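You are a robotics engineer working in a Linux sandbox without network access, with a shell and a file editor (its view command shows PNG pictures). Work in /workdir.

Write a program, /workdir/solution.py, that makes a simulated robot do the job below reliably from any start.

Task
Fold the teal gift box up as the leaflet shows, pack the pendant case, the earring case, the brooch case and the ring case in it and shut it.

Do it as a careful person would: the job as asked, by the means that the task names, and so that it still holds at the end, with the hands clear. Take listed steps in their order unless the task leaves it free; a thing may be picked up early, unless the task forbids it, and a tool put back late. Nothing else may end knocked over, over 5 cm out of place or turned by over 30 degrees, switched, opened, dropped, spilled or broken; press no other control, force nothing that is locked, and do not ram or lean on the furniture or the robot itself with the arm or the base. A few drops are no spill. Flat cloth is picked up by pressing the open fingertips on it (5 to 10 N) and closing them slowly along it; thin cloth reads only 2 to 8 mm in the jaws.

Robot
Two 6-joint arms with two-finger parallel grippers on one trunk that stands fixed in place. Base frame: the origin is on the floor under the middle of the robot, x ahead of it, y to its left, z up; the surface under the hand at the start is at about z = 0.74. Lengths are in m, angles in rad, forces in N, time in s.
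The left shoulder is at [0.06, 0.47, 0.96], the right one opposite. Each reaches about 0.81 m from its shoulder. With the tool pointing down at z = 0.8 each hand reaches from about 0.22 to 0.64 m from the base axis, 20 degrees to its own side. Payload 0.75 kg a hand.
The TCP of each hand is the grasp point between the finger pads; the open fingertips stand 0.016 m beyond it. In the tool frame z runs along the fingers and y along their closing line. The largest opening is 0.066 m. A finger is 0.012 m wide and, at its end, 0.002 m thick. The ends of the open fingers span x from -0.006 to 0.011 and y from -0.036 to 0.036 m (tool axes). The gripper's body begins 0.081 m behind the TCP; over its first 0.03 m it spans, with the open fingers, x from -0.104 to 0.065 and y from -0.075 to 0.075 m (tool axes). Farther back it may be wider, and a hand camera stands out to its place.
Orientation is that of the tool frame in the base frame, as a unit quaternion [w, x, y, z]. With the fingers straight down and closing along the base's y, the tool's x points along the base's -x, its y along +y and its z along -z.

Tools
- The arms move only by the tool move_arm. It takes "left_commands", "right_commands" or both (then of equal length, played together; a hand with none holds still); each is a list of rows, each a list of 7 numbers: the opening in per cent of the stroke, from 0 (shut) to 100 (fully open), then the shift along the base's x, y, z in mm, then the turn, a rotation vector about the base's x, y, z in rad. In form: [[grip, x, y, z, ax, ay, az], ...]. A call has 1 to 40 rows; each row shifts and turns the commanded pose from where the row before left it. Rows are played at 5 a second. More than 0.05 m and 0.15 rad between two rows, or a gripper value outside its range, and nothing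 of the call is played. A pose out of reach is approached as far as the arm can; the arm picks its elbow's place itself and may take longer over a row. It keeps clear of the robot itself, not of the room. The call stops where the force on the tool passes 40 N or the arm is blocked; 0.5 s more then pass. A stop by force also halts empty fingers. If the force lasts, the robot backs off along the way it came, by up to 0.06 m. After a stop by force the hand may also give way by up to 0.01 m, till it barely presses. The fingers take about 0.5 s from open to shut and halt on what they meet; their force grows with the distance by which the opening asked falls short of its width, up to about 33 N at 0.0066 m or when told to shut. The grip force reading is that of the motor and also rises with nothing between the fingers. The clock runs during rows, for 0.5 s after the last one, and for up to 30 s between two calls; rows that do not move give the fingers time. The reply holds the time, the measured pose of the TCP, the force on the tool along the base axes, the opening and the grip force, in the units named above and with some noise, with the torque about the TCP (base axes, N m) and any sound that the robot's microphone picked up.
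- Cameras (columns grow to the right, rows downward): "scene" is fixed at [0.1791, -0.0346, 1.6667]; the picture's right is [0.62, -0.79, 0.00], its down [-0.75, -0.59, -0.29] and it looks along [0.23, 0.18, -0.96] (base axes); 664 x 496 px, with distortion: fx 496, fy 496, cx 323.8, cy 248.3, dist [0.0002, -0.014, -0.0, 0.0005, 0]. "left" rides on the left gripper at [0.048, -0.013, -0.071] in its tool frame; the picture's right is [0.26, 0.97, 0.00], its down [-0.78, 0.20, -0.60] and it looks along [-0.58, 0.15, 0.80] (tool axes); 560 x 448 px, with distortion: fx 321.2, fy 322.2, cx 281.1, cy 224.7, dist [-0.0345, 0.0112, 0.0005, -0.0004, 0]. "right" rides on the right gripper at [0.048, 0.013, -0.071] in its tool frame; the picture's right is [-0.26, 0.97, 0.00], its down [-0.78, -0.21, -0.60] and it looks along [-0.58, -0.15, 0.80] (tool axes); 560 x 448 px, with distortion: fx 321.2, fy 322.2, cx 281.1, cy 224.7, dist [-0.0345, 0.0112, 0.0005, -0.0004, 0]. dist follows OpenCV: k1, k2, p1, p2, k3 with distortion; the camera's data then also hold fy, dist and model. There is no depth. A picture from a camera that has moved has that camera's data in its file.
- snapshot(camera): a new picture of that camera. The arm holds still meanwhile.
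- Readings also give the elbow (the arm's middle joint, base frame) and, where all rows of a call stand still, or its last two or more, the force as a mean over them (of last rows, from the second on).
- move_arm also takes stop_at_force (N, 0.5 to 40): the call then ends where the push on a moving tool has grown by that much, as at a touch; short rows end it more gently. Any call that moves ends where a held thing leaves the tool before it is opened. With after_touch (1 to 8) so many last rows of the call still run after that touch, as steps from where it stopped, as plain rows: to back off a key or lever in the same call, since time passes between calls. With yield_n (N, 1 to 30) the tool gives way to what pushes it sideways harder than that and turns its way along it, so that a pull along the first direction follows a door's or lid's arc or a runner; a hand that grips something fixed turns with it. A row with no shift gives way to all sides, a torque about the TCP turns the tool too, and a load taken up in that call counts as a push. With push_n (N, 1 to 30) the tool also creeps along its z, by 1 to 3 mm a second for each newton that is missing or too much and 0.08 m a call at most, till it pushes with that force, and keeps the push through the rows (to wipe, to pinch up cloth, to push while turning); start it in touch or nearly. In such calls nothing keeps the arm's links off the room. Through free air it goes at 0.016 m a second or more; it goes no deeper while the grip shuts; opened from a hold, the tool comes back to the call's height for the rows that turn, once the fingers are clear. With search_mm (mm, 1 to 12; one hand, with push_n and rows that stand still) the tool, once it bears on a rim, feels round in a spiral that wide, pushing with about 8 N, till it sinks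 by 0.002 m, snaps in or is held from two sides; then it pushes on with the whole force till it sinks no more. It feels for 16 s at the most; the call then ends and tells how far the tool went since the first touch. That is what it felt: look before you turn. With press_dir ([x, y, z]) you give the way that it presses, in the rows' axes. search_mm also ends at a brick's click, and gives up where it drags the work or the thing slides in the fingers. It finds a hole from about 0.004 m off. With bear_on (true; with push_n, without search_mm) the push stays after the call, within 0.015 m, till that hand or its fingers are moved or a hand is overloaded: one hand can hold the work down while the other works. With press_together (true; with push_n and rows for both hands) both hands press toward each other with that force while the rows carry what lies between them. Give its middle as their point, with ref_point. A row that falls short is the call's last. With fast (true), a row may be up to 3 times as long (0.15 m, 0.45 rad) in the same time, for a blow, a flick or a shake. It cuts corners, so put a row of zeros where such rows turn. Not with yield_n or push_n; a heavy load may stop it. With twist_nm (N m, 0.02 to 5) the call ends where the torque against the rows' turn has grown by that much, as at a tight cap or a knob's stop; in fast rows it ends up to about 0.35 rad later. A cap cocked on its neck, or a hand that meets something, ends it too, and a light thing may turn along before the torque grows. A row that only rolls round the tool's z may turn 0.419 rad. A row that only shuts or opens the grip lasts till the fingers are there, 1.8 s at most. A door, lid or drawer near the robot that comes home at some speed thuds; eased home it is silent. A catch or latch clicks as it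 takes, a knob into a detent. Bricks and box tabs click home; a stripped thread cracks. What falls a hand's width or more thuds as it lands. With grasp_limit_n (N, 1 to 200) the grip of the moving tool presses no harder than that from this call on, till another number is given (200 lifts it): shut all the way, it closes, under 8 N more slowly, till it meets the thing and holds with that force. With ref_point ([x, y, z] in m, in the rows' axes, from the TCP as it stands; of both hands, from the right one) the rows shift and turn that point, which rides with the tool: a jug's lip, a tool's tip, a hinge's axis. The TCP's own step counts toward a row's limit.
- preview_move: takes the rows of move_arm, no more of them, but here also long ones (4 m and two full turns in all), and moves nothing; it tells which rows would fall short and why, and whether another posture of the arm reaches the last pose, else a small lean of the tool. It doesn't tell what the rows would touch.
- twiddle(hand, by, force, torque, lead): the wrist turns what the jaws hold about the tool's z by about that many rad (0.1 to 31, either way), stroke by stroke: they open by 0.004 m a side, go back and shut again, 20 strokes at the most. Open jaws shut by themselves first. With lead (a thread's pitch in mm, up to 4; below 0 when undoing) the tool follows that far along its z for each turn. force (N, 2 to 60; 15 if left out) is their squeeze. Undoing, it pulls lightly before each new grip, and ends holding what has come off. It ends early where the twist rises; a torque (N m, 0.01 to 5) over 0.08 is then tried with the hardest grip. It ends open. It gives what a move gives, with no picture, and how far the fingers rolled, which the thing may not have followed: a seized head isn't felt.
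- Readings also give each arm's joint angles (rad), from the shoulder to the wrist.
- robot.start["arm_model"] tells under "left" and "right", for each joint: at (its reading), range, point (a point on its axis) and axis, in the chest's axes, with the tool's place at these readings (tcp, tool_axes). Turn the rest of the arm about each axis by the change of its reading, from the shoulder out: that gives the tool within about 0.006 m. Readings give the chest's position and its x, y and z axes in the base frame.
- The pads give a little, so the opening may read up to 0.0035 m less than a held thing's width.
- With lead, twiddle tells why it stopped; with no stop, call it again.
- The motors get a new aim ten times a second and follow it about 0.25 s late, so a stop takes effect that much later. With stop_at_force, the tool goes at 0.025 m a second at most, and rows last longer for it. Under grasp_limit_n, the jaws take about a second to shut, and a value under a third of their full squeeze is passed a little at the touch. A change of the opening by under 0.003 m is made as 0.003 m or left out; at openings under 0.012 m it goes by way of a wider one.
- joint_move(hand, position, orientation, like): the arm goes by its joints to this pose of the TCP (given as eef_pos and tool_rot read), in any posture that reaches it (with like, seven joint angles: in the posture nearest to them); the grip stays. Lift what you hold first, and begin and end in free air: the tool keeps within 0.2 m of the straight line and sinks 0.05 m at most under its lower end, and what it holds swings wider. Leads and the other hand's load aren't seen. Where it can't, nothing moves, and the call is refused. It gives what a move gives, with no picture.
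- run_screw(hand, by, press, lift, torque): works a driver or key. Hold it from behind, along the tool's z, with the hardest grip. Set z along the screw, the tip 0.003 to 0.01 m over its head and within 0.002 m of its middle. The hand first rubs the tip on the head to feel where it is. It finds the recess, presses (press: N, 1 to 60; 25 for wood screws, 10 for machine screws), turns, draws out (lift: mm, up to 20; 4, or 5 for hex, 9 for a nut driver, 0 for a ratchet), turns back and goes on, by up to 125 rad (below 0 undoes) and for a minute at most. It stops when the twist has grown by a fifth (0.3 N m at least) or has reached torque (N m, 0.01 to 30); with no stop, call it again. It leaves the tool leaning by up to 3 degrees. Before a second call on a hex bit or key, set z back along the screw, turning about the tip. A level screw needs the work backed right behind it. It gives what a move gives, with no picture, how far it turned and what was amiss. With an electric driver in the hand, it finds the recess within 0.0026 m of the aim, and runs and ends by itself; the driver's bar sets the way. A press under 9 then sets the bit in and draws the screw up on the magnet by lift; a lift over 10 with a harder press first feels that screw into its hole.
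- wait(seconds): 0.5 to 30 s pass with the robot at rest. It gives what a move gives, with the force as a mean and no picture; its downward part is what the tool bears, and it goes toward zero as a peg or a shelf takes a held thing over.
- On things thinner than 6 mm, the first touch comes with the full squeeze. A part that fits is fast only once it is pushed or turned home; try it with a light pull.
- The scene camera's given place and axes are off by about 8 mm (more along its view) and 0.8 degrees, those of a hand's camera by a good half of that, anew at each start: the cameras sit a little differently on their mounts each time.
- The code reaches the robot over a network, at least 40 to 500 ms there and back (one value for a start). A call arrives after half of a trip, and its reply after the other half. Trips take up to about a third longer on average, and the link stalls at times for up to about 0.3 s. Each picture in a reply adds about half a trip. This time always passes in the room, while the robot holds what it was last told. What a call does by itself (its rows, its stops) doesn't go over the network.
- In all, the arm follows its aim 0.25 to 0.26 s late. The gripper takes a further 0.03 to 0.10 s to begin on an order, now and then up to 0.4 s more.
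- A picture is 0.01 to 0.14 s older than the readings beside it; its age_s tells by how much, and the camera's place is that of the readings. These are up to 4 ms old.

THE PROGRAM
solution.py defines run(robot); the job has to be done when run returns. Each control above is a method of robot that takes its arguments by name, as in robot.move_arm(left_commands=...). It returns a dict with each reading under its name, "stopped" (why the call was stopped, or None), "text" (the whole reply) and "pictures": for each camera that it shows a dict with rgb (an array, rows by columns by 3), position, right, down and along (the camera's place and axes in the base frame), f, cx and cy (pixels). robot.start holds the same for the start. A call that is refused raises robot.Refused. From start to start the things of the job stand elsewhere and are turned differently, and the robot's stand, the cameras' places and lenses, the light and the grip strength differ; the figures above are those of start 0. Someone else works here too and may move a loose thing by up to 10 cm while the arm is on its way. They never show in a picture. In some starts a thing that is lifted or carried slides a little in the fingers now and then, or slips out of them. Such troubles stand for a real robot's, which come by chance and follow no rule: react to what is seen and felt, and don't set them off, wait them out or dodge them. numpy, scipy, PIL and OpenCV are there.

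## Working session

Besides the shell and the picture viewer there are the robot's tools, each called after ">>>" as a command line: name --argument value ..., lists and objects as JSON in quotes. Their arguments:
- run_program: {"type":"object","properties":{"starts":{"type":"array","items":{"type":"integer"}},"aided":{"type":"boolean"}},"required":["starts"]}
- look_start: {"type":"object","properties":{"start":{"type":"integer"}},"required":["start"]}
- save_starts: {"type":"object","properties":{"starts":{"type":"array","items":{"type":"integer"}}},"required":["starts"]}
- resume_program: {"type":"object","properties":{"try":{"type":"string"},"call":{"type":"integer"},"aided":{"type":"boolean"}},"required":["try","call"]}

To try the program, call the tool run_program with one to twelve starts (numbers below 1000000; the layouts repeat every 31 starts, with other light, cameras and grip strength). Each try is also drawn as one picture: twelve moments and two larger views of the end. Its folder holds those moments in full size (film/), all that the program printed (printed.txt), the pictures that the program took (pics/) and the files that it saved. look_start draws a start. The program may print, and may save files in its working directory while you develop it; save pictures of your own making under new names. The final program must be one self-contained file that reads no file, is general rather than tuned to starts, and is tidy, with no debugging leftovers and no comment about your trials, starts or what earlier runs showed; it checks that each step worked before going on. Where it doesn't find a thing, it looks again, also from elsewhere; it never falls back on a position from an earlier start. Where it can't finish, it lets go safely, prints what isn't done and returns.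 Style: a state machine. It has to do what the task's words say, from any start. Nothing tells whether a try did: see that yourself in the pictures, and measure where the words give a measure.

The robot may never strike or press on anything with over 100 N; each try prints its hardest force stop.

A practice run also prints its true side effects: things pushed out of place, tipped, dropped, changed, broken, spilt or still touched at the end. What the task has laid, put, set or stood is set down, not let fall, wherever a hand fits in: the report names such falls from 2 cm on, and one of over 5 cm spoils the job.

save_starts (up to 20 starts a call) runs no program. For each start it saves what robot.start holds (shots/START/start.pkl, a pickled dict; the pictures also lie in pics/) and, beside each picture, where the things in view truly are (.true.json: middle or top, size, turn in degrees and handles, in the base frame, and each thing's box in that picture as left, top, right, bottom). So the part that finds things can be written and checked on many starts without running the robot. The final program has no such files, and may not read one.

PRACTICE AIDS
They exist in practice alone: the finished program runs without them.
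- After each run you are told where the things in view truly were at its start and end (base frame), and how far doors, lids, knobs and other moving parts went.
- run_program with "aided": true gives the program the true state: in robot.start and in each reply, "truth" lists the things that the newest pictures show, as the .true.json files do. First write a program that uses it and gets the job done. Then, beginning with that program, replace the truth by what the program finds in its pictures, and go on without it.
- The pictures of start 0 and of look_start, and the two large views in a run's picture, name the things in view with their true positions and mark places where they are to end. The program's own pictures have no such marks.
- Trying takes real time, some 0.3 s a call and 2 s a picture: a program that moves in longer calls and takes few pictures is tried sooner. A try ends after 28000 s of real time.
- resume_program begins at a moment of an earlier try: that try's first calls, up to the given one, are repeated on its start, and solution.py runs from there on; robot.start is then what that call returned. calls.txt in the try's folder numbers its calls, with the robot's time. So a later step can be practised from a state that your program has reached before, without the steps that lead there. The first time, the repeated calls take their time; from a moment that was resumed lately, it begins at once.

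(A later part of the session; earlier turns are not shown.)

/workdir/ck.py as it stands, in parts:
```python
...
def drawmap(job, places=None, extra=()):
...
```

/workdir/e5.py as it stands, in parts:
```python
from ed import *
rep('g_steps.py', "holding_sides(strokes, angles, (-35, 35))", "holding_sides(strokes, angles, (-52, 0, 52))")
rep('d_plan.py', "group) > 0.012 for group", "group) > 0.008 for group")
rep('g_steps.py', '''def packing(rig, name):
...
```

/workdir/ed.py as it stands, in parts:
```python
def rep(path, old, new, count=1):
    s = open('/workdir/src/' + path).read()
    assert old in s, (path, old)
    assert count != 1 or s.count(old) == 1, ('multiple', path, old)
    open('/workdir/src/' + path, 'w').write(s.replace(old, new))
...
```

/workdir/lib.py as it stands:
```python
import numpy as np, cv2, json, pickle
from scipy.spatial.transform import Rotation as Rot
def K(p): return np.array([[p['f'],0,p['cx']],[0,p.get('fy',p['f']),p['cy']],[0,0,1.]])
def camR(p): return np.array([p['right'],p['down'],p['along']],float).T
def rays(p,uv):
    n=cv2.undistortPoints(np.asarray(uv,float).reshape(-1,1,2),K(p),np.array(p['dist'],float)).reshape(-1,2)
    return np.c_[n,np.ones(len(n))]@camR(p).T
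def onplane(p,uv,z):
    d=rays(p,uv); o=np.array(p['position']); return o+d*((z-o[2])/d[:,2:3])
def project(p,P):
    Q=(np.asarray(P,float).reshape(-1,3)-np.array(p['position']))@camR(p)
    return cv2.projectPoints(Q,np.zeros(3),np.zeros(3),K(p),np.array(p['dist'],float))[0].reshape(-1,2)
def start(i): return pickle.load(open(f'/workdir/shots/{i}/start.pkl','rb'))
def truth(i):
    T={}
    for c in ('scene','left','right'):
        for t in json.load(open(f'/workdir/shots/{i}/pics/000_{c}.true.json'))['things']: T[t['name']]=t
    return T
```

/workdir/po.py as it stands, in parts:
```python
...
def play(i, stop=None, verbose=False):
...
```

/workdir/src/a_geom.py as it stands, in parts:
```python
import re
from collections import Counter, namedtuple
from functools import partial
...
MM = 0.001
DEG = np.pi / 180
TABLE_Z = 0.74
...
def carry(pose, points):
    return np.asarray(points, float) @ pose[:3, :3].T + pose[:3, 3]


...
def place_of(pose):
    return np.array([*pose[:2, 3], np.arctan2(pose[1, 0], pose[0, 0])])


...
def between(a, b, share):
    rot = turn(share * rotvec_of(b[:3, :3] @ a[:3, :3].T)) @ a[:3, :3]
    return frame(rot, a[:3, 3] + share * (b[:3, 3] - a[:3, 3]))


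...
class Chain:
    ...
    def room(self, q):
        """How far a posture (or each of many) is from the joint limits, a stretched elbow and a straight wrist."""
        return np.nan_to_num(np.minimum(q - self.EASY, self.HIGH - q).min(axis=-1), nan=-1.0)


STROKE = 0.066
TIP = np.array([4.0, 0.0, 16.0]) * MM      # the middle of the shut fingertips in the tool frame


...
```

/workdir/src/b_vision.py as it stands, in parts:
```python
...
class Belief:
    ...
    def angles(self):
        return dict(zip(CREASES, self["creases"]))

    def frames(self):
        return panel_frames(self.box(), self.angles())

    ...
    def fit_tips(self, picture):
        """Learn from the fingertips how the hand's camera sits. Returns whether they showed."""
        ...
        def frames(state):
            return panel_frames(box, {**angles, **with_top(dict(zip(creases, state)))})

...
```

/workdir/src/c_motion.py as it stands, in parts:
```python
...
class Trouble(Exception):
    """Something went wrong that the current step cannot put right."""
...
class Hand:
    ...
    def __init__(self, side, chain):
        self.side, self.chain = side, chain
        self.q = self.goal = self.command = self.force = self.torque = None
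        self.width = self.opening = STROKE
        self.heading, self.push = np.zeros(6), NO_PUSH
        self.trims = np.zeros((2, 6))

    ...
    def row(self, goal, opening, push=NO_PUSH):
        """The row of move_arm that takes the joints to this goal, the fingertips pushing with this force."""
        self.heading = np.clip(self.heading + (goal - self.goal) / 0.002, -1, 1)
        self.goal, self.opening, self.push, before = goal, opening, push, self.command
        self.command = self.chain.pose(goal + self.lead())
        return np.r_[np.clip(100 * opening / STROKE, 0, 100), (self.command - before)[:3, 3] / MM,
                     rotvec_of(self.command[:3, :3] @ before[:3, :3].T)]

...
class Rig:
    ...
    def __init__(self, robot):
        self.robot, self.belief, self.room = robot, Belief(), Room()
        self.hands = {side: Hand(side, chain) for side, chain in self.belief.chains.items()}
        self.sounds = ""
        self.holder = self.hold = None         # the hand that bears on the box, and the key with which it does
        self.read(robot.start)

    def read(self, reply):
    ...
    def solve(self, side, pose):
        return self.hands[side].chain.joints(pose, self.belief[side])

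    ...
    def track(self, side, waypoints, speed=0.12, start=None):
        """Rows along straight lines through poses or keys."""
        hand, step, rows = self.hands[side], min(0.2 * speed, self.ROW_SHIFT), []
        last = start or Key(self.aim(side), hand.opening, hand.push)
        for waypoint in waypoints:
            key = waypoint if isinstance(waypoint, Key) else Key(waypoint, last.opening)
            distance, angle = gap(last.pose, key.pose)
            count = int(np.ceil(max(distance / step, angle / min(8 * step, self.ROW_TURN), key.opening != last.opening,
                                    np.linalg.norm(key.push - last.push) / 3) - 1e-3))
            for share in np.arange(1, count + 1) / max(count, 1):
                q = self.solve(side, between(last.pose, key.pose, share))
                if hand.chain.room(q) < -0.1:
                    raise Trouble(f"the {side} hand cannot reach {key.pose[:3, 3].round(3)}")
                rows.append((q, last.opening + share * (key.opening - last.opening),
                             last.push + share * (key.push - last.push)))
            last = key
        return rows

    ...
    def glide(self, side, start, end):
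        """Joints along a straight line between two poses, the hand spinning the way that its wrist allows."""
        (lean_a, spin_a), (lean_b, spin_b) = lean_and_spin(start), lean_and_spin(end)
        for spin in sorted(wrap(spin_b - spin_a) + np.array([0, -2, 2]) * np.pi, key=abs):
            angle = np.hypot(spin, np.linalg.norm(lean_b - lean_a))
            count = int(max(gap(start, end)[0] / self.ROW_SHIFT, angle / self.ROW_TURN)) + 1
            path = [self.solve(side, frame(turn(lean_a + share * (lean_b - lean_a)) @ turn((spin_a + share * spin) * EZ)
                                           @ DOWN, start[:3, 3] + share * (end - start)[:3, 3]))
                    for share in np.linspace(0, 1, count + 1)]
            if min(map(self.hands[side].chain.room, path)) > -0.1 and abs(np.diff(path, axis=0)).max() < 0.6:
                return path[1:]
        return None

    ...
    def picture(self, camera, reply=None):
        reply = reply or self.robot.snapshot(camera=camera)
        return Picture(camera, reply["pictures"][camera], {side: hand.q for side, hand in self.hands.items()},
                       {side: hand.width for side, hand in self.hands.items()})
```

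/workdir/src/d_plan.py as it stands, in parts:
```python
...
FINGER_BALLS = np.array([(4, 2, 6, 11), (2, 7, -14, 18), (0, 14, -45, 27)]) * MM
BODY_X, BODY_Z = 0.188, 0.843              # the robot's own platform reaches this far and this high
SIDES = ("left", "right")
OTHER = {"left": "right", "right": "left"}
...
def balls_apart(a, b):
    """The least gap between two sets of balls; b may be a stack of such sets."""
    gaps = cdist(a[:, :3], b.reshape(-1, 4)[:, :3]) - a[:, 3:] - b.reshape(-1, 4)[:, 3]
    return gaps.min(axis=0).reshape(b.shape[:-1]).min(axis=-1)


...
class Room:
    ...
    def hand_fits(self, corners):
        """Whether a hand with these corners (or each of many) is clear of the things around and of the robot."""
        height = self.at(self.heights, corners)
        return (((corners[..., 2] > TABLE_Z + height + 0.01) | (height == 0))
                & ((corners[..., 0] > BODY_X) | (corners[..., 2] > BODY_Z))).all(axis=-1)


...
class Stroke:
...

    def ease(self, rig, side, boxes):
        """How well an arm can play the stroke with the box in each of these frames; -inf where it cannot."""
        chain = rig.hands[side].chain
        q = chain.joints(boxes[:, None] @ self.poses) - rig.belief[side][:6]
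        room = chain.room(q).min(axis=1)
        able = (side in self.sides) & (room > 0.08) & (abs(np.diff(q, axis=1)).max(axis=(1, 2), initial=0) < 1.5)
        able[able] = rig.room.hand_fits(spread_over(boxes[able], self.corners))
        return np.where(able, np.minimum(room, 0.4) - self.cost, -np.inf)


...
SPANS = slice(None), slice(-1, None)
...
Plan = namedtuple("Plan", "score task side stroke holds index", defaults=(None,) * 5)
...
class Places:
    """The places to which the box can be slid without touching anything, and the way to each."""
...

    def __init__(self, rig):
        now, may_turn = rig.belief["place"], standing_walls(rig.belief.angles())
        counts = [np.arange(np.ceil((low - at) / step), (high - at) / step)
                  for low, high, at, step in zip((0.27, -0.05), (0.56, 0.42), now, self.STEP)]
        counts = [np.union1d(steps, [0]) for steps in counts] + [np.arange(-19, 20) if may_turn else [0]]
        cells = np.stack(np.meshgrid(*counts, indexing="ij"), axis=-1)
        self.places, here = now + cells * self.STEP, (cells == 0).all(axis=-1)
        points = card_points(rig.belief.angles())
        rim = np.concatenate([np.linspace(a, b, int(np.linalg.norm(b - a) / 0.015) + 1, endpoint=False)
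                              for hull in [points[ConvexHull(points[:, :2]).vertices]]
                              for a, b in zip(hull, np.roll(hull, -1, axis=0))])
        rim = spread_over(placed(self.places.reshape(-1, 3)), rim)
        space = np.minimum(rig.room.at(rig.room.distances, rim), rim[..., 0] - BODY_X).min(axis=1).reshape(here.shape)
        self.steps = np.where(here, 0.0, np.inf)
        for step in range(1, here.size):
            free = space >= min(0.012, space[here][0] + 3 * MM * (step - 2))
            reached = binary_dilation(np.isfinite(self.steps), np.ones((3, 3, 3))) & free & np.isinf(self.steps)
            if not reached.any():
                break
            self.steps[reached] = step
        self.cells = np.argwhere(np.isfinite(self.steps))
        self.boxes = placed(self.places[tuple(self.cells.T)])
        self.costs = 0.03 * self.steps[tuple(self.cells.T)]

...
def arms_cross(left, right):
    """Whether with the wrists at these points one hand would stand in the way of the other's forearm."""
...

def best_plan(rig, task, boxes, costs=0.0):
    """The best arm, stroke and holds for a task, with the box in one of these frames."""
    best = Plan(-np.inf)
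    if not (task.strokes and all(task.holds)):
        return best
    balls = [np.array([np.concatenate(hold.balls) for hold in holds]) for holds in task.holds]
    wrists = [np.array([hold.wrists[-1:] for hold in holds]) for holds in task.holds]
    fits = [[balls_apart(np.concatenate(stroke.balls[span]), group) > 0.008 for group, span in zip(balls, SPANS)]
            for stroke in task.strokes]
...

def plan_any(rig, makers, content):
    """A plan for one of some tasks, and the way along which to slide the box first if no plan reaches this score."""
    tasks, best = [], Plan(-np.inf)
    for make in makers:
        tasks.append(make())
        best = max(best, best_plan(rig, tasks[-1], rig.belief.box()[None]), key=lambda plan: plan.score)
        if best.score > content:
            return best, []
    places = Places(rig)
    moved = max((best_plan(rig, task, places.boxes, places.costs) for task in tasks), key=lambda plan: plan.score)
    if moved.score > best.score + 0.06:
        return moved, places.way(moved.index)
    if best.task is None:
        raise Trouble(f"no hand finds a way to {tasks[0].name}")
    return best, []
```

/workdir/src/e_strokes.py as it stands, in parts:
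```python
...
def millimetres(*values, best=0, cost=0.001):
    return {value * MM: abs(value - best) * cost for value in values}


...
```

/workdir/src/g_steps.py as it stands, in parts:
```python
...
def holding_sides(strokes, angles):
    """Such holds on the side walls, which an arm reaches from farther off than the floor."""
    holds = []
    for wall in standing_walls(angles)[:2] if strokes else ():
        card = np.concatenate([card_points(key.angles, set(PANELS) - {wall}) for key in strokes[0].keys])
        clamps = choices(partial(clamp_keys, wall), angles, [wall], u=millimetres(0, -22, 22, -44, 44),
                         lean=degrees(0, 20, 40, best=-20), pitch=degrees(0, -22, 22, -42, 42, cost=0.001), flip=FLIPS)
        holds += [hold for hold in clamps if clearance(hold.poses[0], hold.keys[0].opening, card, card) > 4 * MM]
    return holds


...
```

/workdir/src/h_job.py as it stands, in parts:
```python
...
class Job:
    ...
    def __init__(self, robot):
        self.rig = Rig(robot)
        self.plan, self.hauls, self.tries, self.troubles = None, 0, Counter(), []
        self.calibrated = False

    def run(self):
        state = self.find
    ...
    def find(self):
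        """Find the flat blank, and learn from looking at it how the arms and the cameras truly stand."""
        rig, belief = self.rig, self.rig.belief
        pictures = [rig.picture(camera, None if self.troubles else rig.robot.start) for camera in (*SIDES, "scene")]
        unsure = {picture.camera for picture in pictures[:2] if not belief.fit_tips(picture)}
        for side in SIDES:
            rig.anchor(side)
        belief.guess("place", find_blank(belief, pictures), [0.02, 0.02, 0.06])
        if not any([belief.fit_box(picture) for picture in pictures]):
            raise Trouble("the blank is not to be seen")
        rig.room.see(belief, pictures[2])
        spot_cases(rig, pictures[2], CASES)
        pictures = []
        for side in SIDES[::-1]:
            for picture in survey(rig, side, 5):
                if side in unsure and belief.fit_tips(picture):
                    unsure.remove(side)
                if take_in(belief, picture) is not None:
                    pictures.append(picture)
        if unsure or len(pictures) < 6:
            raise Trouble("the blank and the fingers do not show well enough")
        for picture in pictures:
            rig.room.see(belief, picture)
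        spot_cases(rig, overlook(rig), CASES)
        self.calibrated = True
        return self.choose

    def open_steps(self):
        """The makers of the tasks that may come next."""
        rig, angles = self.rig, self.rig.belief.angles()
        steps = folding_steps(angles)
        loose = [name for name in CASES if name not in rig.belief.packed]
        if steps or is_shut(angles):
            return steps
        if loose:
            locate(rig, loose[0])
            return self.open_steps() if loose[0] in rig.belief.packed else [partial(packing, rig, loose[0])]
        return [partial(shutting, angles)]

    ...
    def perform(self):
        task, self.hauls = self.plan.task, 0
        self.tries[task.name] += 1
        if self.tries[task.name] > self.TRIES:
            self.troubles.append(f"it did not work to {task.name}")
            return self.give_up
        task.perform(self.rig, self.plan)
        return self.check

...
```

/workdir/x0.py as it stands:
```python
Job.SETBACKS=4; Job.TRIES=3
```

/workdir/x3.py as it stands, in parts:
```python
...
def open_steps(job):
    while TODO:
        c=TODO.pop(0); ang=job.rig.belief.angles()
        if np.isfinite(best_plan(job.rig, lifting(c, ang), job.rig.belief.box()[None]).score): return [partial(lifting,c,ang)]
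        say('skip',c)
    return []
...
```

```bash
cd /workdir; cat po0.txt po1.txt | sort -n | tail -7; cat ck.py; cat t33.py; ps aux | grep po.py | head
```

```text
21 h7 min 14 37s 
22 h9 min 12 44s 
23 h7 min 8 47s 
24 h11 min 11 61s 
25 h10 min 14 58s 
26 h10 min 6 40s 
27 h8 min 6 39s 
import sys, pickle, numpy as np, cv2, time
G={}; exec(compile(open('/workdir/solution.py').read(),'solution.py','exec'), G); globals().update(G)
import lib
class R0:
    def __init__(s): s.start = lib.start(0); s.n = 0; s.truth = {}; s.Refused = RuntimeError
def load(path):
    job = Job(R0()); G['restore'](job, '/workdir/runs/' + path if not path.startswith('/') else path); G['JOB'][:] = [job]; return job
def drawmap(job, places=None, extra=()):
    rig = job.rig; room = rig.room; k = 3
    im = np.full(room.SHAPE + (3,), 255, np.uint8); im[~room.bare.reshape(room.SHAPE)] = 200
    im[room.distances < 0] = (120, 120, 120); im[room.heights > 0.1] //= 2
    im = cv2.resize(im, None, fx=k, fy=k, interpolation=cv2.INTER_NEAREST)
    def px(p): q = (np.asarray(p)[..., :2] - room.CORNER) / room.CELL * k; return np.round(q[..., ::-1]).astype(np.int32)
    def box(B, col):
        fr = panel_frames(B, rig.belief.angles())
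        for s in SOLIDS: cv2.polylines(im, [px(carry(fr[s.panel], s.vertices[:len(s.corners)]))], True, col, 1)
    if places is not None:
        for b in places.boxes: cv2.circle(im, tuple(px(b[:3, 3]).tolist()), 2, (0, 160, 255), -1)
    box(rig.belief.box(), (128, 128, 0))
    for B in extra: box(B, (0, 0, 255))
    for n, p in room.cases.items(): cv2.circle(im, tuple(px(p).tolist()), 8, (0, 0, 200), 1)
    cv2.line(im, tuple(px(np.array([BODY_X, -1])).tolist()), tuple(px(np.array([BODY_X, 1])).tolist()), (255, 0, 0), 1)
    return im[::-1, ::-1][90:-60, 90:-270]
from po import *
def desc(h): return (h.make.func.__name__[:5], np.round(carry(h.poses[-1], TIP) * 1000).astype(int).tolist(), [round(float(a) / DEG) for a in h.make.args if isinstance(a, (int, float))])
def ana(i, stop):
    job = play(i, stop); rig = job.rig; P = Places(rig); print(i, rig.belief['place'] * (1000, 1000, 1 / DEG), len(P.cells))
    extra = []
    for mk in job.open_steps():
        T = mk(); print(' ', T.name, len(T.strokes), [len(h) for h in T.holds], sorted({tuple(round(float(a), 2) for a in s.make.args if isinstance(a, (int, float))) for s in T.strokes}) if os.environ.get('S') else '')
        for side in SIDES:
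            keep = [s.sides for s in T.strokes]
            for s in T.strokes: s.sides = [side]
            for sub in [[]] + [[h] for h in T.holds]:
                p = best_plan(rig, T._replace(holds=sub), P.boxes, 0.0)
                print('   ', side, len(sub) and T.holds.index(sub[0]) + 1, '%.2f' % p.score, *( () if p.task is None else (place_of(P.boxes[p.index]) * (1000, 1000, 1 / DEG), [round(float(a), 3) for a in p.stroke.make.args if isinstance(a, (int, float))], [desc(h) for h in p.holds])))
            for s, k in zip(T.strokes, keep): s.sides = k
    return drawmap(job, P)
if __name__ == '__main__':
    ims = [ana(int(i), sys.argv[1]) for i in sys.argv[2:]]
    cv2.imwrite('m.jpg', np.hstack(ims))
agent    12819  0.0  0.0   4320  2660 ?        S    23:33   0:00 grep po.py
```

```bash
cd /workdir; export OMP_NUM_THREADS=1 OPENBLAS_NUM_THREADS=1; V=1 python3 po.py 0; V=1 python3 po.py 4; cat po0_old.txt | head -3; cat > t41.py <<'E'
from po import *
job = play(0); rig = job.rig; P = Places(rig); print(rig.belief['place'] * (1000, 1000, 1 / DEG), len(P.cells), {k: round(v/DEG) for k, v in rig.belief.angles().items()})
for mk in job.open_steps():
    T = mk(); print(' ', T.name, len(T.strokes), [len(h) for h in T.holds])
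    for side in SIDES:
        for s in T.strokes: s.sides = [side]
        for sub in [[]] + [[h] for h in T.holds]:
            p = best_plan(rig, T._replace(holds=sub), P.boxes, 0.0)
            print('   ', side, len(sub), '%.2f' % p.score, *( () if p.task is None else (place_of(P.boxes[p.index]) * (1000, 1000, 1 / DEG),)))
im = drawmap(job, P)
job = play(4); rig = job.rig; P = Places(rig); print(rig.belief['place'] * (1000, 1000, 1 / DEG), len(P.cells), {k: round(v/DEG) for k, v in rig.belief.angles().items()})
for mk in job.open_steps():
    T = mk(); print(' ', T.name, len(T.strokes), [len(h) for h in T.holds])
    for side in SIDES:
        for s in T.strokes: s.sides = [side]
        for sub in [[]] + [[h] for h in T.holds]:
            p = best_plan(rig, T._replace(holds=sub), P.boxes, 0.0)
            print('   ', side, len(sub), '%.2f' % p.score, *( () if p.task is None else (place_of(P.boxes[p.index]) * (1000, 1000, 1 / DEG),)))
cv2.imwrite('m.jpg', np.hstack([im, drawmap(job, P)]))
E
python3 t41.py
```

```text
0 h1 min 14 24s Ls<24 >(36,20,-91) Rs|22 LF<14 LB<28 RB<15 FAIL fold the right front ear in
4 h5 min 9 32s Ls<20 Rs|9 LB<21 >(33,21,-46) RB<37 >(35,22,-6) RF<34 >(56,13,-6) LF<12 >(42,25,14) >(35,22,-6) fr|25 FAIL crease the inner wall
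0 h3 min 21 14s Ls<24 >(36,20,-91) Rs|22 >(38,19,-71) LB<35 RB<23 >(44,25,-71) LF<21 FAIL fold the right front ear in
2 h11 min 5 52s Ls<15 >(37,9,-89) Rs|39 LF<9 RF|37 LB<36 RB|20 >(40,10,-99) >(43,7,-69) fr|36 >(33,21,-179) crimp<28 >(43,13,-129) roll<14 >(34,22,-69) >(30,15,-109) Lw<28 Rw|32 >(36,24,-179) flap|38 >(37,13,-79) bk<34 >(31,7,-49) >(37,10,1) shutlid<40
4 h5 min 9 9s Ls<20 Rs|9 >(33,21,-46) LB<34 RB<37 >(35,22,-6) RF<34 >(56,13,-6) LF<12 >(42,25,14) >(35,22,-6) fr|25 FAIL crease the inner wall
0 h1 min 14 15s RB<15 FAIL fold the right front ear in
[364.4 203.2 -90.8] 319 {'front': 0, 'top': 0, 'inner': 0, 'back': 0, 'lid': 0, 'flap': 0, 'right side': 82, 'right front ear': -8, 'right back ear': 86, 'right wing': 0, 'left side': 82, 'left front ear': 86, 'left back ear': 86, 'left wing': 0}
  fold the right front ear in 6 [921]
    left 0 0.40 [ 424.4  218.2 -100.8]
    left 1 -inf
    right 0 -inf
    right 1 -inf
4 h5 min 9 27s fr|25 FAIL crease the inner wall
[350.  220.2  -5.5] 691 {'front': 38, 'top': 10, 'inner': 14, 'back': 0, 'lid': 0, 'flap': 0, 'right side': 82, 'right front ear': 86, 'right back ear': 86, 'right wing': 0, 'left side': 82, 'left front ear': 86, 'left back ear': 86, 'left wing': 0}
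  crease the inner wall 14 [470]
    left 0 0.40 [320.  205.2 -15.5]
    left 1 -inf
    right 0 -inf
    right 1 -inf
```

View /workdir/m.jpg

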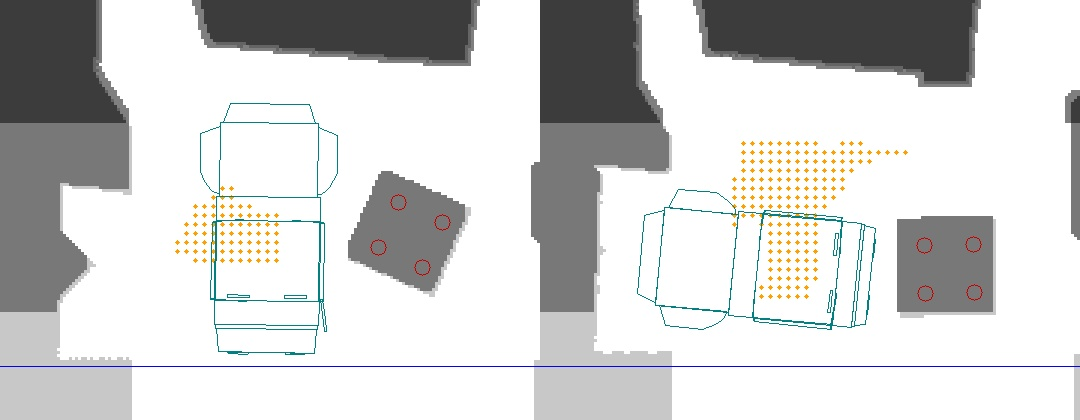

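```bash
cd /workdir; cat po0.txt po1.txt | sort -n | tail -4; grep -c FAIL po0_old.txt po1_old.txt; cat runs/070_start31/log.txt | grep -E "PLAN|TROUBLE|END" | cut -c1-200; cat runs/070_start35/log.txt | grep -E "PLAN|TROUBLE|END" | cut -c1-200
```

```text
27 h8 min 6 39s 
28 h11 min 4 54s 
29 h11 min 7 74s 
30 h10 min 7 49s 
po0_old.txt:7
po1_old.txt:3
 29 PLAN 0s lift the left side left 0.40 [0.0, 0.0, 1.0] []  
 38 PLAN 1s fold the left side up left 0.25 [2.601, 0.0, 0.559, 0.0, 1.0] [([68, -86, 16], [0.75, 5.76, 1.571])]  
 58 PLAN 0s lift the right side left 0.35 [0.035, 0.0, -1.0] []  
 62 TROUBLE the left hand was stopped: stopped in row 15 (left hand): the force on the tool passed its limit at 40 N (the readings are from after the stop); the commanded pose is now the measured one
 73 PLAN 1s fold the left side up left 0.24 [2.601, 0.0, 0.559, 0.0, 1.0] [([67, -81, 16], [0.75, 0.0, 1.571])]  
 90 PLAN 0s lift the right side left 0.36 [0.035, 0.0, -1.0] []  
100 PLAN 3s fold the right side up right 0.11 [2.601, 0.03, 0.559, 0.262, 1.0] [([-58, 4, 19], [0.0, 0.0, 1.571])] 1 [366.2 234.3 -86. ]
102 PLAN 3s fold the right side up right 0.07 [2.601, 0.03, 0.559, 0.524, -1.0] [([-58, 4, 19], [0.0, 0.0, 1.571])] 1 [366.4 234.7 -86.2]
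111 PLAN 1s fold the right side up right 0.13 [2.601, 0.03, 0.559, 0.262, 1.0] [([-58, 4, 19], [0.0, 0.0, 1.571])]  
132 PLAN 1s fold the left front ear in left 0.16 [2.653, 0.0, 1.0] [([94, -55, 52], [0.785, -1.571, 1.571])]  
154 PLAN 2s fold the left back ear in left 0.25 [2.653, 0.0, -1.0] [([87, -55, 57], [0.785, -2.356, 3.142])]  
175 PLAN 2s fold the right back ear in left 0.25 [2.653, 0.0, -1.0] [([91, -58, 52], [0.785, -2.356, 1.571])]  
196 PLAN 2s fold the right front ear in left 0.11 [2.653, -0.262, 1.0] [([4, -144, 16], [0.75, 4.712, 1.571])] 5 [384.1 280.4 -37. ]
198 PLAN 2s fold the right front ear in left 0.11 [2.653, -0.262, 1.0] [([4, -144, 16], [0.75, 4.712, 1.571])] 5 [384.  265.8 -37.2]
207 PLAN 1s fold the right front ear in left 0.20 [2.653, -0.262, 1.0] [([4, -144, 16], [0.75, 4.712, 1.571])]  
226 PLAN 0s lift the inner left 0.40 [0.0, 0.0, -1.0] []  
235 PLAN 0s lift the inner left 0.40 [0.0, 0.0, -1.0] []  
244 PLAN 0s lift the inner left 0.40 [0.0, 0.0, -1.0] []  
253 PLAN 0s lift the inner left 0.40 [0.0, 0.0, -1.0] []  
END 258 {'fold the left side up': 2, 'lift the right side': 2, 'lift the inner': 4} ['the left hand was stopped: stopped in row 15 (left hand): the force on the tool passed its limit at 40 N (the read
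 29 PLAN 0s lift the left side left 0.28 [0.035, 0.0, 1.0] []  
 39 PLAN 1s fold the left side up left 0.20 [2.601, 0.0, 0.559, 0.262, 1.0] [([64, -87, 19], [0.384, 5.236, 1.571])]  
 59 PLAN 0s lift the right side left 0.25 [0.0, -0.262, -1.0] []  
 71 PLAN 1s fold the left side up left 0.19 [2.601, 0.0, 0.559, 0.262, 1.0] [([62, -88, 18], [0.384, 5.76, 0.0])]  
 87 PLAN 1s fold the right side up right 0.09 [2.601, 0.03, 0.384, 0.524, -1.0] [([-54, 42, 19], [0.0, 0.0, 0.0])]  
109 PLAN 3s fold the left back ear in left 0.24 [2.653, 0.0, -1.0] [([94, -56, 53], [0.785, -1.833, 1.571])]  
131 PLAN 3s fold the right back ear in left 0.22 [2.653, 0.0, -1.0] [([90, -58, 52], [0.785, -2.618, 1.571])]  
152 PLAN 4s fold the right front ear in left 0.23 [2.653, 0.0, 1.0] [([-61, -141, 19], [0.384, 4.189, 1.571])] 7 [335.6 224.9   2.1]
154 PLAN 4s fold the right front ear in left 0.23 [2.653, 0.0, 1.0] [([-61, -141, 19], [0.384, 4.189, 1.571])] 7 [335.5 224.8   2.1]
163 PLAN 2s fold the right front ear in left 0.35 [2.653, 0.0, 1.0] [([-61, -141, 19], [0.384, 4.189, 1.571])]  
182 PLAN 2s fold the left front ear in left 0.13 [2.653, 0.0, 1.0] [([94, -56, 53], [0.785, -1.833, 1.571])] 8 [409.  186.5 -78.2]
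184 PLAN 2s fold the left front ear in left 0.11 [2.653, 0.0, 1.0] [([94, -56, 53], [0.785, -1.833, 1.571])] 9 [409.  186.5 -78.1]
193 PLAN 1s fold the left front ear in left 0.27 [2.653, 0.0, 1.0] [([95, -56, 53], [0.785, -1.833, 1.571])]  
216 PLAN 0s lift the inner left 0.40 [0.0, 0.0, -1.0] []  
228 PLAN 2s fold the front up right 0.14 [1.396, -0.03, 0.559, -0.262, 1.0] [([0, 44, 19], [0.0, 0.0, 1.571])] 2 [413.1 219.5 -56.3]
230 PLAN 2s fold the front up right 0.15 [1.396, -0.03, 0.559, -0.262, 1.0] [([0, 44, 19], [0.0, 0.0, 1.571])] 2 [412.9 219.3 -56.3]
239 PLAN 1s fold the front up right 0.17 [1.396, -0.03, 0.559, -0.262, 1.0] [([0, 44, 19], [0.0, 0.0, 1.571])]  
257 PLAN 1s fold the front up right 0.14 [1.396, -0.03, 0.559, -0.262, -1.0] [([0, 44, 19], [0.0, 0.0, 1.571])]  
273 PLAN 1s crease the inner wall left 0.15 [0.0, 0.0, -1.0] [([95, 29, 56], [0.96, -1.571, 3.142])] 3 [404.5 183.6 -89. ]
275 PLAN 2s crease the inner wall left 0.15 [0.0, 0.0, -1.0] [([95, 29, 56], [0.96, -1.571, 3.142])] 3 [404.3 183.9 -89.1]
284 PLAN 1s crease the inner wall left 0.20 [0.0, 0.0, -1.0] [([95, 29, 56], [0.96, -1.571, 3.142])]  
309 PLAN 3s fold the inner wall down left 0.10 [0.03, 0.559, 0.524, 1.0] [([95, 4, 53], [0.785, -1.309, 4.712]), ([70, -56, 62], [0.785, -0.524, 3.142])] 2 [ 374.3  213.5 -108.9]
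311 PLAN 3s fold the inner wall down left 0.10 [0.03, 0.559, 0.524, 1.0] [([95, 4, 53], [0.785, -1.309, 4.712]), ([70, -56, 62], [0.785, -0.524, 3.142])] 2 [ 374.2  213.6 -108.8]
320 PLAN 1s fold the inner wall down left 0.13 [0.03, 0.559, 0.524, 1.0] [([94, -6, 51], [0.785, -2.094, 0.0]), ([70, -56, 62], [0.785, -0.524, 3.142])]  
361 PLAN 0s lift the left wing left 0.17 [-0.015, -0.262, 1.0] []  
370 PLAN 1s lift the right wing left 0.06 [0.015, 0.262, -1.0] []  
382 PLAN 1s lift the right wing left 0.08 [0.015, 0.262, -1.0] []  
395 PLAN 9s lift the flap left 0.27 [0.0, 0.0, 1.0] [] 4 [316.6 239.3 -68.1]
397 PLAN 9s lift the flap left 0.27 [0.0, 0.0, 1.0] [] 4 [316.5 239.1 -68. ]
406 PLAN 2s lift the flap left 0.39 [0.0, 0.0, 1.0] []  
417 PLAN 12s fold the flap up right 0.10 [1.955, 0.015, 0.559, 0.0, -1.0] [([-30, 116, 19], [0.0, 0.0, 4.712])] 12 [ 343.8  347.8 -188.3]
419 PLAN 11s fold the flap up right 0.10 [1.955, 0.015, 0.559, 0.0, -1.0] [([-30, 116, 19], [0.0, 0.0, 4.712])] 12 [ 343.9  347.5 -188.3]
428 PLAN 1s fold the left wing up left 0.20 [2.845, -0.015, 0.384, -0.262, -1.0] [([46, 214, 19], [0.384, 1.571, 1.571])]  
447 PLAN 2s fold the flap up right 0.31 [1.955, 0.015, 0.559, 0.0, -1.0] [([-30, 116, 19], [0.0, 0.0, 4.712])]  
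466 PLAN 4s fold the right wing up right 0.16 [2.845, -0.015, 0.559, -0.262, -1.0] [([-50, 154, 19], [0.0, 0.0, 1.571])] 4 [ 315.   319.3 -150.1]
468 PLAN 4s fold the right wing up right 0.16 [2.845, -0.015, 0.559, -0.262, -1.0] [([-50, 154, 19], [0.0, 0.0, 1.571])] 4 [ 315.2  319.5 -150.2]
477 PLAN 1s fold the right wing up right 0.23 [2.845, -0.015, 0.559, -0.262, 1.0] [([-50, 154, 19], [0.0, 0.0, 1.571])]  
496 PLAN 2s raise the back wall left 0.17 [0.17, 0.0, 0.5, 1.0] [([59, -57, 59], [0.785, -1.309, 3.142])] 9 [332.9 184.5 -68.9]
498 PLAN 2s raise the back wall left 0.17 [0.17, 0.0, 0.5, 1.0] [([59, -57, 59], [0.785, -1.309, 3.142])] 9 [332.9 184.6 -68.9]
507 PLAN 1s raise the back wall left 0.33 [0.17, 0.0, 0.5, 1.0] [([59, -57, 59], [0.785, -1.309, 3.142])]  
532 PLAN 0s pack the pendant case left 0.40 [] []  
558 PLAN 0s pack the earring case left 0.36 [] []  
579 PLAN 0s pack the brooch case left 0.40 [] []  
601 PLAN 0s pack the ring case left 0.32 [] []  
609 TROUBLE the fingers missed the ring case
619 PLAN 0s pack the ring case left 0.40 [] []  
643 PLAN 1s shut the lid left 0.31 [0.0, 0.489, 0.0, 1.0] [([3, -62, 55], [0.0, 0.663, 0.0, -1.0])] 3 [347.8 181.5 -39.8]
645 PLAN 1s shut the lid left 0.31 [0.0, 0.489, 0.0, 1.0] [([3, -62, 55], [0.0, 0.663, 0.0, -1.0])] 3 [347.7 181.5 -39.8]
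654 PLAN 0s shut the lid left 0.37 [0.0, 0.489, 0.0, 1.0] [([3, -62, 55], [0.0, 0.663, 0.0, -1.0])]  
END 690 {'fold the left side up': 2, 'fold the front up': 2, 'lift the right wing': 2, 'pack the ring case': 2} ['the fingers missed the ring case'] Ls 90 Rs 90? LF 90 RF 90? LB 89 RB 89 fr 89? top 91
```

```bash
cd /workdir; export OMP_NUM_THREADS=1 OPENBLAS_NUM_THREADS=1; cat > t42.py <<'E'
from po import *
import pickle
for i in (0, 4):
    job = play(i); rig = job.rig; P = Places(rig)
    pl = P.places[tuple(P.cells.T)]
    for yaw in np.unique(pl[:, 2].round(3)):
        m = abs(pl[:, 2] - yaw) < 0.01; print(round(yaw / DEG), m.sum(), (pl[m, :2].min(axis=0) * 1000).round(), (pl[m, :2].max(axis=0) * 1000).round())
    T = job.open_steps()[0]()
    side = 'left'
    ease = np.array([s.ease(rig, side, P.boxes) for s in T.strokes])
    H = T.holds[0]; he = np.array([h.ease(rig, 'right', P.boxes) for h in H])
    both = np.isfinite(ease).any(axis=0) & np.isfinite(he).any(axis=0); print('places with both reachable', both.sum())
    best = []
    for j in np.flatnonzero(both):
        box = P.boxes[j]
        for a in np.flatnonzero(np.isfinite(ease[:, j])):
            s = T.strokes[a]; hs = np.flatnonzero(np.isfinite(he[:, j]))
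            d = balls_apart(np.concatenate(s.balls), np.array([np.concatenate(H[b].balls) for b in hs]))
            cr = arms_cross(carry(box, s.wrists), carry(box, np.array([H[b].wrists[-1:] for b in hs]))).any(axis=1)
            for b, dd, c in zip(hs, d, cr): best.append((bool(c), -dd, j, a, b))
    for c in (False, True):
        for _, dd, j, a, b in sorted(x for x in best if x[0] == c)[:4]:
            print(c, round(-dd * 1000), pl[j] * (1000, 1000, 1 / DEG), '%.2f %.2f' % (ease[a, j], he[b, j]), [round(float(v), 2) for v in T.strokes[a].make.args if isinstance(v, (int, float))], H[b].make.func.__name__, np.round(carry(H[b].poses[0], TIP) * 1000), [round(float(v), 2) for v in H[b].make.args if isinstance(v, (int, float))])
E
python3 t42.py
```

```text
0 h1 min 14 15s RB<15 FAIL fold the right front ear in
-151 6 [394. 308.] [439. 323.]
-141 23 [364. 263.] [484. 323.]
-131 33 [379. 233.] [454. 338.]
-121 44 [379. 203.] [454. 353.]
-111 51 [379. 188.] [439. 338.]
-101 51 [379. 188.] [454. 323.]
-91 54 [364. 188.] [439. 308.]
-81 37 [364. 188.] [439. 278.]
-71 16 [379. 188.] [439. 248.]
-61 4 [379. 203.] [409. 218.]
places with both reachable 158
False -10 [ 379.4  203.2 -110.8] 0.40 -0.08 [2.65, 0.0, 1.0] clamp_keys [87. 44. 31.] [-0.04, 0.7, -0.38, -1.0]
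False -10 [ 379.4  218.2 -110.8] 0.40 -0.14 [2.65, 0.0, 1.0] clamp_keys [87. 44. 31.] [-0.04, 0.7, -0.38, -1.0]
False -10 [ 379.4  248.2 -120.8] 0.40 -0.11 [2.65, 0.0, 1.0] clamp_keys [87. 44. 31.] [-0.04, 0.7, -0.38, -1.0]
False -10 [ 379.4  278.2 -130.8] 0.40 -0.14 [2.65, 0.0, 1.0] clamp_keys [87. 44. 31.] [-0.04, 0.7, -0.38, -1.0]
True -41 [424.4 203.2 -70.8] 0.22 0.18 [2.65, -0.26, 1.0] pressing [  60. -134.    4.] [0.38, 5.76, 4.71]
True -41 [424.4 218.2 -70.8] 0.27 0.12 [2.65, -0.26, 1.0] pressing [  60. -134.    4.] [0.38, 5.76, 4.71]
True -41 [424.4 233.2 -70.8] 0.31 0.06 [2.65, -0.26, 1.0] pressing [  60. -134.    4.] [0.38, 5.76, 4.71]
True -41 [439.4 218.2 -80.8] 0.30 0.04 [2.65, -0.26, 1.0] pressing [  60. -134.    4.] [0.38, 5.76, 4.71]
4 h5 min 9 26s fr|25 FAIL crease the inner wall
-26 1 [335. 220.] [335. 220.]
-16 14 [320. 205.] [365. 265.]
-6 38 [305.  85.] [560. 280.]
4 46 [335.  40.] [560. 265.]
14 36 [365. 115.] [560. 265.]
24 40 [395. 100.] [545. 265.]
34 53 [425. 115.] [545. 280.]
44 68 [440. 115.] [545. 310.]
54 68 [455. 130.] [545. 325.]
64 64 [470. 145.] [545. 325.]
74 72 [470. 145.] [560. 325.]
84 72 [470. 175.] [560. 325.]
94 53 [470. 205.] [560. 325.]
104 36 [470. 235.] [545. 310.]
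114 18 [470. 265.] [545. 295.]
124 7 [455. 280.] [545. 280.]
134 3 [440. 295.] [455. 310.]
144 2 [425. 325.] [440. 325.]
places with both reachable 3
False -1 [395.  250.2  14.5] 0.11 -0.16 [0.0, 0.0, -1.0] clamp_keys [-87. -44.  31.] [-0.04, 0.7, -0.38, -1.0]
True -36 [380.  220.2   4.5] 0.15 -0.07 [0.0, 0.0, -1.0] clamp_keys [-89. -44.  29.] [-0.04, 0.35, -0.38, 1.0]
True -36 [380.  235.2  14.5] 0.10 -0.07 [0.0, 0.0, -1.0] clamp_keys [-89. -44.  29.] [-0.04, 0.35, -0.38, 1.0]
```

```bash
cd /workdir; cat ed.py; python3 - <<'E'
from ed import *
rep('a_geom.py', '''        return np.nan_to_num(np.minimum(q - self.EASY, self.HIGH - q).min(axis=-1), nan=-1.0)
''', '''        return np.nan_to_num(np.minimum(q - self.EASY, self.HIGH - q).min(axis=-1), nan=-1.0)

    def allows(self, path, margin=0.03):
        """Whether the arm can pass through these postures, if only just."""
        return np.all((path > self.EASY - (0, 0, 0.13, 0, 0.13, 0) + margin) & (path < self.HIGH - margin))
''')
rep('c_motion.py', "if hand.chain.room(q) < -0.1:", "if not hand.chain.allows(q, 0.0):")
rep('c_motion.py', "if min(map(self.hands[side].chain.room, path)) > -0.1 and abs", "if self.hands[side].chain.allows(np.array(path[1:])) and abs")
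rep('c_motion.py', '''            if self.hands[side].chain.room(path).min() > -0.1 and corners[..., 2].min() > floor \\
                    and self.room.hand_fits(corners).all():
''', '''            if self.hands[side].chain.allows(path) and corners[..., 2].min() > floor and self.room.hand_fits(corners).all():
''')
rep('c_motion.py', '''        self.holder = self.hold = None         # the hand that bears on the box, and the key with which it does
''', '''        self.holder = self.hold = None         # the hand that bears on the box, and the key with which it does
        self.tried = defaultdict(list)         # for each task, the arms and postures with which it was tried
''')
rep('a_geom.py', "from collections import Counter, namedtuple", "from collections import Counter, defaultdict, namedtuple")
rep('d_plan.py', '''BODY_X, BODY_Z = 0.188, 0.843              # the robot's own platform reaches this far and this high
''', '''BODY_X, BODY_Z = 0.182, 0.836              # the robot's own platform reaches this far and this high
BODY_MARGINS = np.repeat([6, 38, 6], [16, 4, 28]) * MM     # for each corner of a hand; its motor needs more
''')
rep('d_plan.py', '''        return (((corners[..., 2] > TABLE_Z + height + 0.01) | (height == 0))
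                & ((corners[..., 0] > BODY_X) | (corners[..., 2] > BODY_Z))).all(axis=-1)
''', '''        from_body = np.linalg.norm(np.maximum(corners[..., ::2] - (BODY_X, BODY_Z), 0), axis=-1)
        return (((corners[..., 2] > TABLE_Z + height + 0.01) | (height == 0))
                & (from_body > np.resize(BODY_MARGINS, corners.shape[-2]))).all(axis=-1)
''')
rep('d_plan.py', "rim[..., 0] - BODY_X).min(axis=1).reshape(here.shape)", "rim[..., 0] - BODY_X - 6 * MM)\n        space = space.min(axis=1).reshape(here.shape)")
rep('d_plan.py', '''    def ease(self, rig, side, boxes):
        """How well an arm can play the stroke with the box in each of these frames; -inf where it cannot."""
''', '''    def ease(self, rig, side, boxes, tried=()):
        """How well an arm can play the stroke with the box in each of these frames; -inf where it cannot.

        It counts against a posture if it is like one that was tried before.
        """
''')
rep('d_plan.py', "        return np.where(able, np.minimum(room, 0.4) - self.cost, -np.inf)", '''        alike = sum(abs(q[:, -1] - posture).max(axis=1) < 0.3 for hand, posture in tried if hand == side)
        return np.where(able, np.minimum(room, 0.4) - self.cost - 0.08 * alike, -np.inf)''')
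rep('d_plan.py', "    def __init__(self, rig):\n        now, may_turn", "    def __init__(self, rig, margin):\n        now, may_turn")
rep('d_plan.py', "min(0.012, space[here][0]", "min(margin, space[here][0]")
between('d_plan.py', "def best_plan(", "def plan_any(", '''def crowding(stroke, span, others):
    """The cost of each of some other hands being close to a part of a stroke; infinite where they would touch."""
    apart = balls_apart(np.concatenate(stroke.balls[span]), others)
    return np.where(apart > -0.012, 40 * np.maximum(0.008 - apart, 0), np.inf)


def best_plan(rig, task, boxes, costs=0.0):
    """The best arm, stroke and holds for a task, with the box in one of these frames."""
    best, tried = Plan(-np.inf), rig.tried[task.name]
    if not (task.strokes and all(task.holds)):
        return best
    balls = [np.array([np.concatenate(hold.balls) for hold in holds]) for holds in task.holds]
    wrists = [np.array([hold.wrists[-1:] for hold in holds]) for holds in task.holds]
    crowded = [[crowding(stroke, span, group) for group, span in zip(balls, SPANS)] for stroke in task.strokes]
    for side in SIDES:
        ease = np.array([stroke.ease(rig, side, boxes, tried) for stroke in task.strokes]) - costs
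        places = np.argsort(-ease.max(axis=0))[:1500]
        places = places[np.isfinite(ease.max(axis=0)[places])]
        holding = [np.array([hold.ease(rig, OTHER[side], boxes[places], tried) for hold in holds]) for holds in task.holds]
        for stroke, own, rows in zip(task.strokes, ease[:, places], crowded):
            tables = [table - row[:, None] for row, table in zip(rows, holding)]
            hope = 0.6 * own + 0.4 * np.min([table.max(axis=0) for table in tables] or [own], axis=0)
            for j in np.argsort(-hope)[:200]:
                if hope[j] <= best.score:
                    break
                box, columns = boxes[places[j]], []
                for table, theirs, span in zip(tables, wrists, SPANS):
                    pair = {side: carry(box, stroke.wrists[span]), OTHER[side]: carry(box, theirs)}
                    columns.append(np.where(arms_cross(**pair).any(axis=1), -np.inf, table[:, j]))
                score = 0.6 * own[j] + 0.4 * min([column.max() for column in columns] or [own[j]])
                if score > best.score:
                    best = Plan(score, task, side, stroke,
                                [holds[column.argmax()] for holds, column in zip(task.holds, columns)], places[j])
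    return best


''')
rep('d_plan.py', '''    places = Places(rig)
    moved = max((best_plan(rig, task, places.boxes, places.costs) for task in tasks), key=lambda plan: plan.score)
    if moved.score > best.score + 0.06:
        return moved, places.way(moved.index)
    if best.task is None:
        raise Trouble(f"no hand finds a way to {tasks[0].name}")
    return best, []''', '''    for margin, enough in ((0.012, 0.0), (0.002, -np.inf)):
        places = Places(rig, margin)
        moved = max((best_plan(rig, task, places.boxes, places.costs) for task in tasks), key=lambda plan: plan.score)
        plan, way = (moved, places.way(moved.index)) if moved.score > best.score + 0.06 else (best, [])
        if plan.score > enough:
            return plan, way
    raise Trouble(f"no hand finds a way to {tasks[0].name}")''')
rep('g_steps.py', "u=millimetres(0, -22, 22, -44, 44)", "u=millimetres(0, -25, 25, -49, 49)")
rep('h_job.py', '''        task, self.hauls = self.plan.task, 0
        self.tries[task.name] += 1
        if self.tries[task.name] > self.TRIES:
            self.troubles.append(f"it did not work to {task.name}")
            return self.give_up
        task.perform(self.rig, self.plan)
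''', '''        rig, plan, task, self.hauls = self.rig, self.plan, self.plan.task, 0
        self.tries[task.name] += 1
        if self.tries[task.name] > self.TRIES:
            self.troubles.append(f"it did not work to {task.name}")
            return self.give_up
        for side, stroke in [(plan.side, plan.stroke)] + [(OTHER[plan.side], hold) for hold in plan.holds]:
            rig.tried[task.name].append((side, rig.solve(side, rig.belief.box() @ stroke.poses[-1])))
        task.perform(rig, plan)
''')
rep('h_job.py', '''        self.calibrated = False

''', '''        self.calibrated, self.tips_seen = False, set()

''')
rep('h_job.py', '''        unsure = {picture.camera for picture in pictures[:2] if not belief.fit_tips(picture)}
        for side in SIDES:
''', '''        for side, picture in zip(SIDES, pictures):
            self.see_tips(picture)
''')
rep('h_job.py', '''                if side in unsure and belief.fit_tips(picture):
                    unsure.remove(side)
''', '''                self.see_tips(picture)
''')
rep('h_job.py', "if unsure or len(pictures) < 6:", "if len(self.tips_seen) < 2 or len(pictures) < 6:")
rep('h_job.py', '''    def open_steps(self):''', '''    def see_tips(self, picture):
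        if picture.camera not in self.tips_seen and self.rig.belief.fit_tips(picture):
            self.tips_seen.add(picture.camera)

    def open_steps(self):''')
E
grep -n "BODY_\|Places(" src/*.py *.py | grep -v "^solution\|^t[0-9]\|^e[0-9]\|^dev[01]"; cat mk.sh; ./mk.sh x0.py; export OMP_NUM_THREADS=1 OPENBLAS_NUM_THREADS=1; (V=1 python3 po.py 0 > a.txt &  V=1 python3 po.py 4 > b.txt; wait; cat a.txt b.txt); ls runs/070_start36 | grep ck_ | sort -t_ -k2 -n | tail -4; grep -n "case" runs/070_start36/log.txt | tail -24 | cut -c1-170
```

```text
def rep(path, old, new, count=1):
    s = open('/workdir/src/' + path).read()
    assert old in s, (path, old)
    assert count != 1 or s.count(old) == 1, ('multiple', path, old)
    open('/workdir/src/' + path, 'w').write(s.replace(old, new))
def between(path, a, b, new):
    s = open('/workdir/src/' + path).read()
    i = s.index(a); j = s.index(b, i) if b else len(s)
    open('/workdir/src/' + path, 'w').write(s[:i] + new + s[j:])
src/d_plan.py:27:BODY_X, BODY_Z = 0.182, 0.836              # the robot's own platform reaches this far and this high
src/d_plan.py:28:BODY_MARGINS = np.repeat([6, 38, 6], [16, 4, 28]) * MM     # for each corner of a hand; its motor needs more
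src/d_plan.py:117:        from_body = np.linalg.norm(np.maximum(corners[..., ::2] - (BODY_X, BODY_Z), 0), axis=-1)
src/d_plan.py:119:                & (from_body > np.resize(BODY_MARGINS, corners.shape[-2]))).all(axis=-1)
src/d_plan.py:231:        space = np.minimum(rig.room.at(rig.room.distances, rim), rim[..., 0] - BODY_X - 6 * MM)
src/d_plan.py:310:        places = Places(rig, margin)
ck.py:22:    cv2.line(im, tuple(px(np.array([BODY_X, -1])).tolist()), tuple(px(np.array([BODY_X, 1])).tolist()), (255, 0, 0), 1)
#!/bin/bash
cd /workdir; cat src/[a-z]_*.py dev.py "$@" > solution.py; python3 -m py_compile solution.py
0 h11 min 12 59s Ls<24 >(36,20,-91) Rs|22 LB<28 RB<20 >(38,20,-111) LF<28 >(36,17,-81) RF|20 >(39,20,-71) >(41,20,-61) fr|21 >(42,19,-111) crimp<18 roll<12 >(35,22,-61) >(32,34,-181) Lw<24 flap|32 >(35,34,-161) Rw|19 >(33,19,-71) bk<32 >(38,16,-11) shutlid<37
4 h8 min 6 63s Ls<20 Rs|9 LB<23 RB<28 >(33,21,4) LF<12 RF<37 >(33,24,-16) fr|21 >(41,16,-96) crimp<21 roll|6 >(36,21,-66) >(33,34,-186) Lw<21 flap|32 >(33,33,-156) Rw|21 >(35,22,-86) bk<29 >(33,18,-36) shutlid<35
ck_593.pkl
ck_617.pkl
ck_624.pkl
ck_631.pkl
341:545  case r pend 1.00 [374.8 -99.2   4.5] ([0.378, -0.1, 0.752], 4.0, 0)
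342:545 PLAN 0s pack the pendant case left 0.32 [] []  
343:548  case l pend 0.81 [378.1 -98.1   4.9] ([0.378, -0.1, 0.752], 4.0, 0)
352:567  case l pend 0.45 [327.3 159.4   6.5] ([0.338, 0.15, 0.751], -84.0, 0)
354:570  case r pend 0.98 [335.  149.2  97. ] ([0.338, 0.15, 0.751], -84.0, 0)
357:572  case s earr 0.95 [458.8 -98.8  -5.6] ([0.46, -0.1, 0.752], -6.0, 0)
358:572  case s broo 0.67 [ 410.1 -140.5   23.8] ([0.378, -0.02, 0.752], -3.0, 0)
359:572  case s ring 0.99 [457.7 -19.7   8. ] ([0.46, -0.02, 0.752], 8.0, 0)
360:572 PLAN 2s pack the earring case left -0.02 [] []  
361:574  case l earr 0.72 [460.  -98.3  -5.7] ([0.46, -0.1, 0.752], -6.0, 0)
370:593  case l earr 1.00 [319.1 212.4  98.3] ([0.323, 0.212, 0.751], -82.0, 0)
373:595  case s broo 0.67 [ 479.  -145.5    3. ] ([0.378, -0.02, 0.752], -3.0, 0)
374:595  case s ring 0.99 [457.7 -19.6  98. ] ([0.46, -0.02, 0.752], 8.0, 0)
375:597  case r broo 1.00 [374.3 -18.6  -2.8] ([0.378, -0.02, 0.752], -3.0, 0)
376:597 PLAN 0s pack the brooch case left 0.40 [] []  
377:600  case l broo 1.00 [377.3 -19.6  -3. ] ([0.378, -0.02, 0.752], -3.0, 0)
385:617  case l broo 1.00 [367.6 218.7  99.1] ([0.371, 0.218, 0.751], -82.0, 0)
388:619  case s ring 0.99 [458.  -20.7  98. ] ([0.46, -0.02, 0.752], 8.0, 0)
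389:619 TROUBLE no hand finds a way to pack the ring case
394:626  case s ring 0.99 [458.  -20.4  97.8] ([0.46, -0.02, 0.752], 8.0, 0)
395:626 TROUBLE no hand finds a way to pack the ring case
400:633  case s ring 0.99 [458.2 -20.4  98.7] ([0.46, -0.02, 0.752], 8.0, 0)
401:633 GIVE UP no hand finds a way to pack the ring case
402:END 635 {'fold the left side up': 2, 'fold the inner wall down': 2} ['the box is not to be seen', 'no hand finds a way to pack the ring case', 'no hand finds a way to
```

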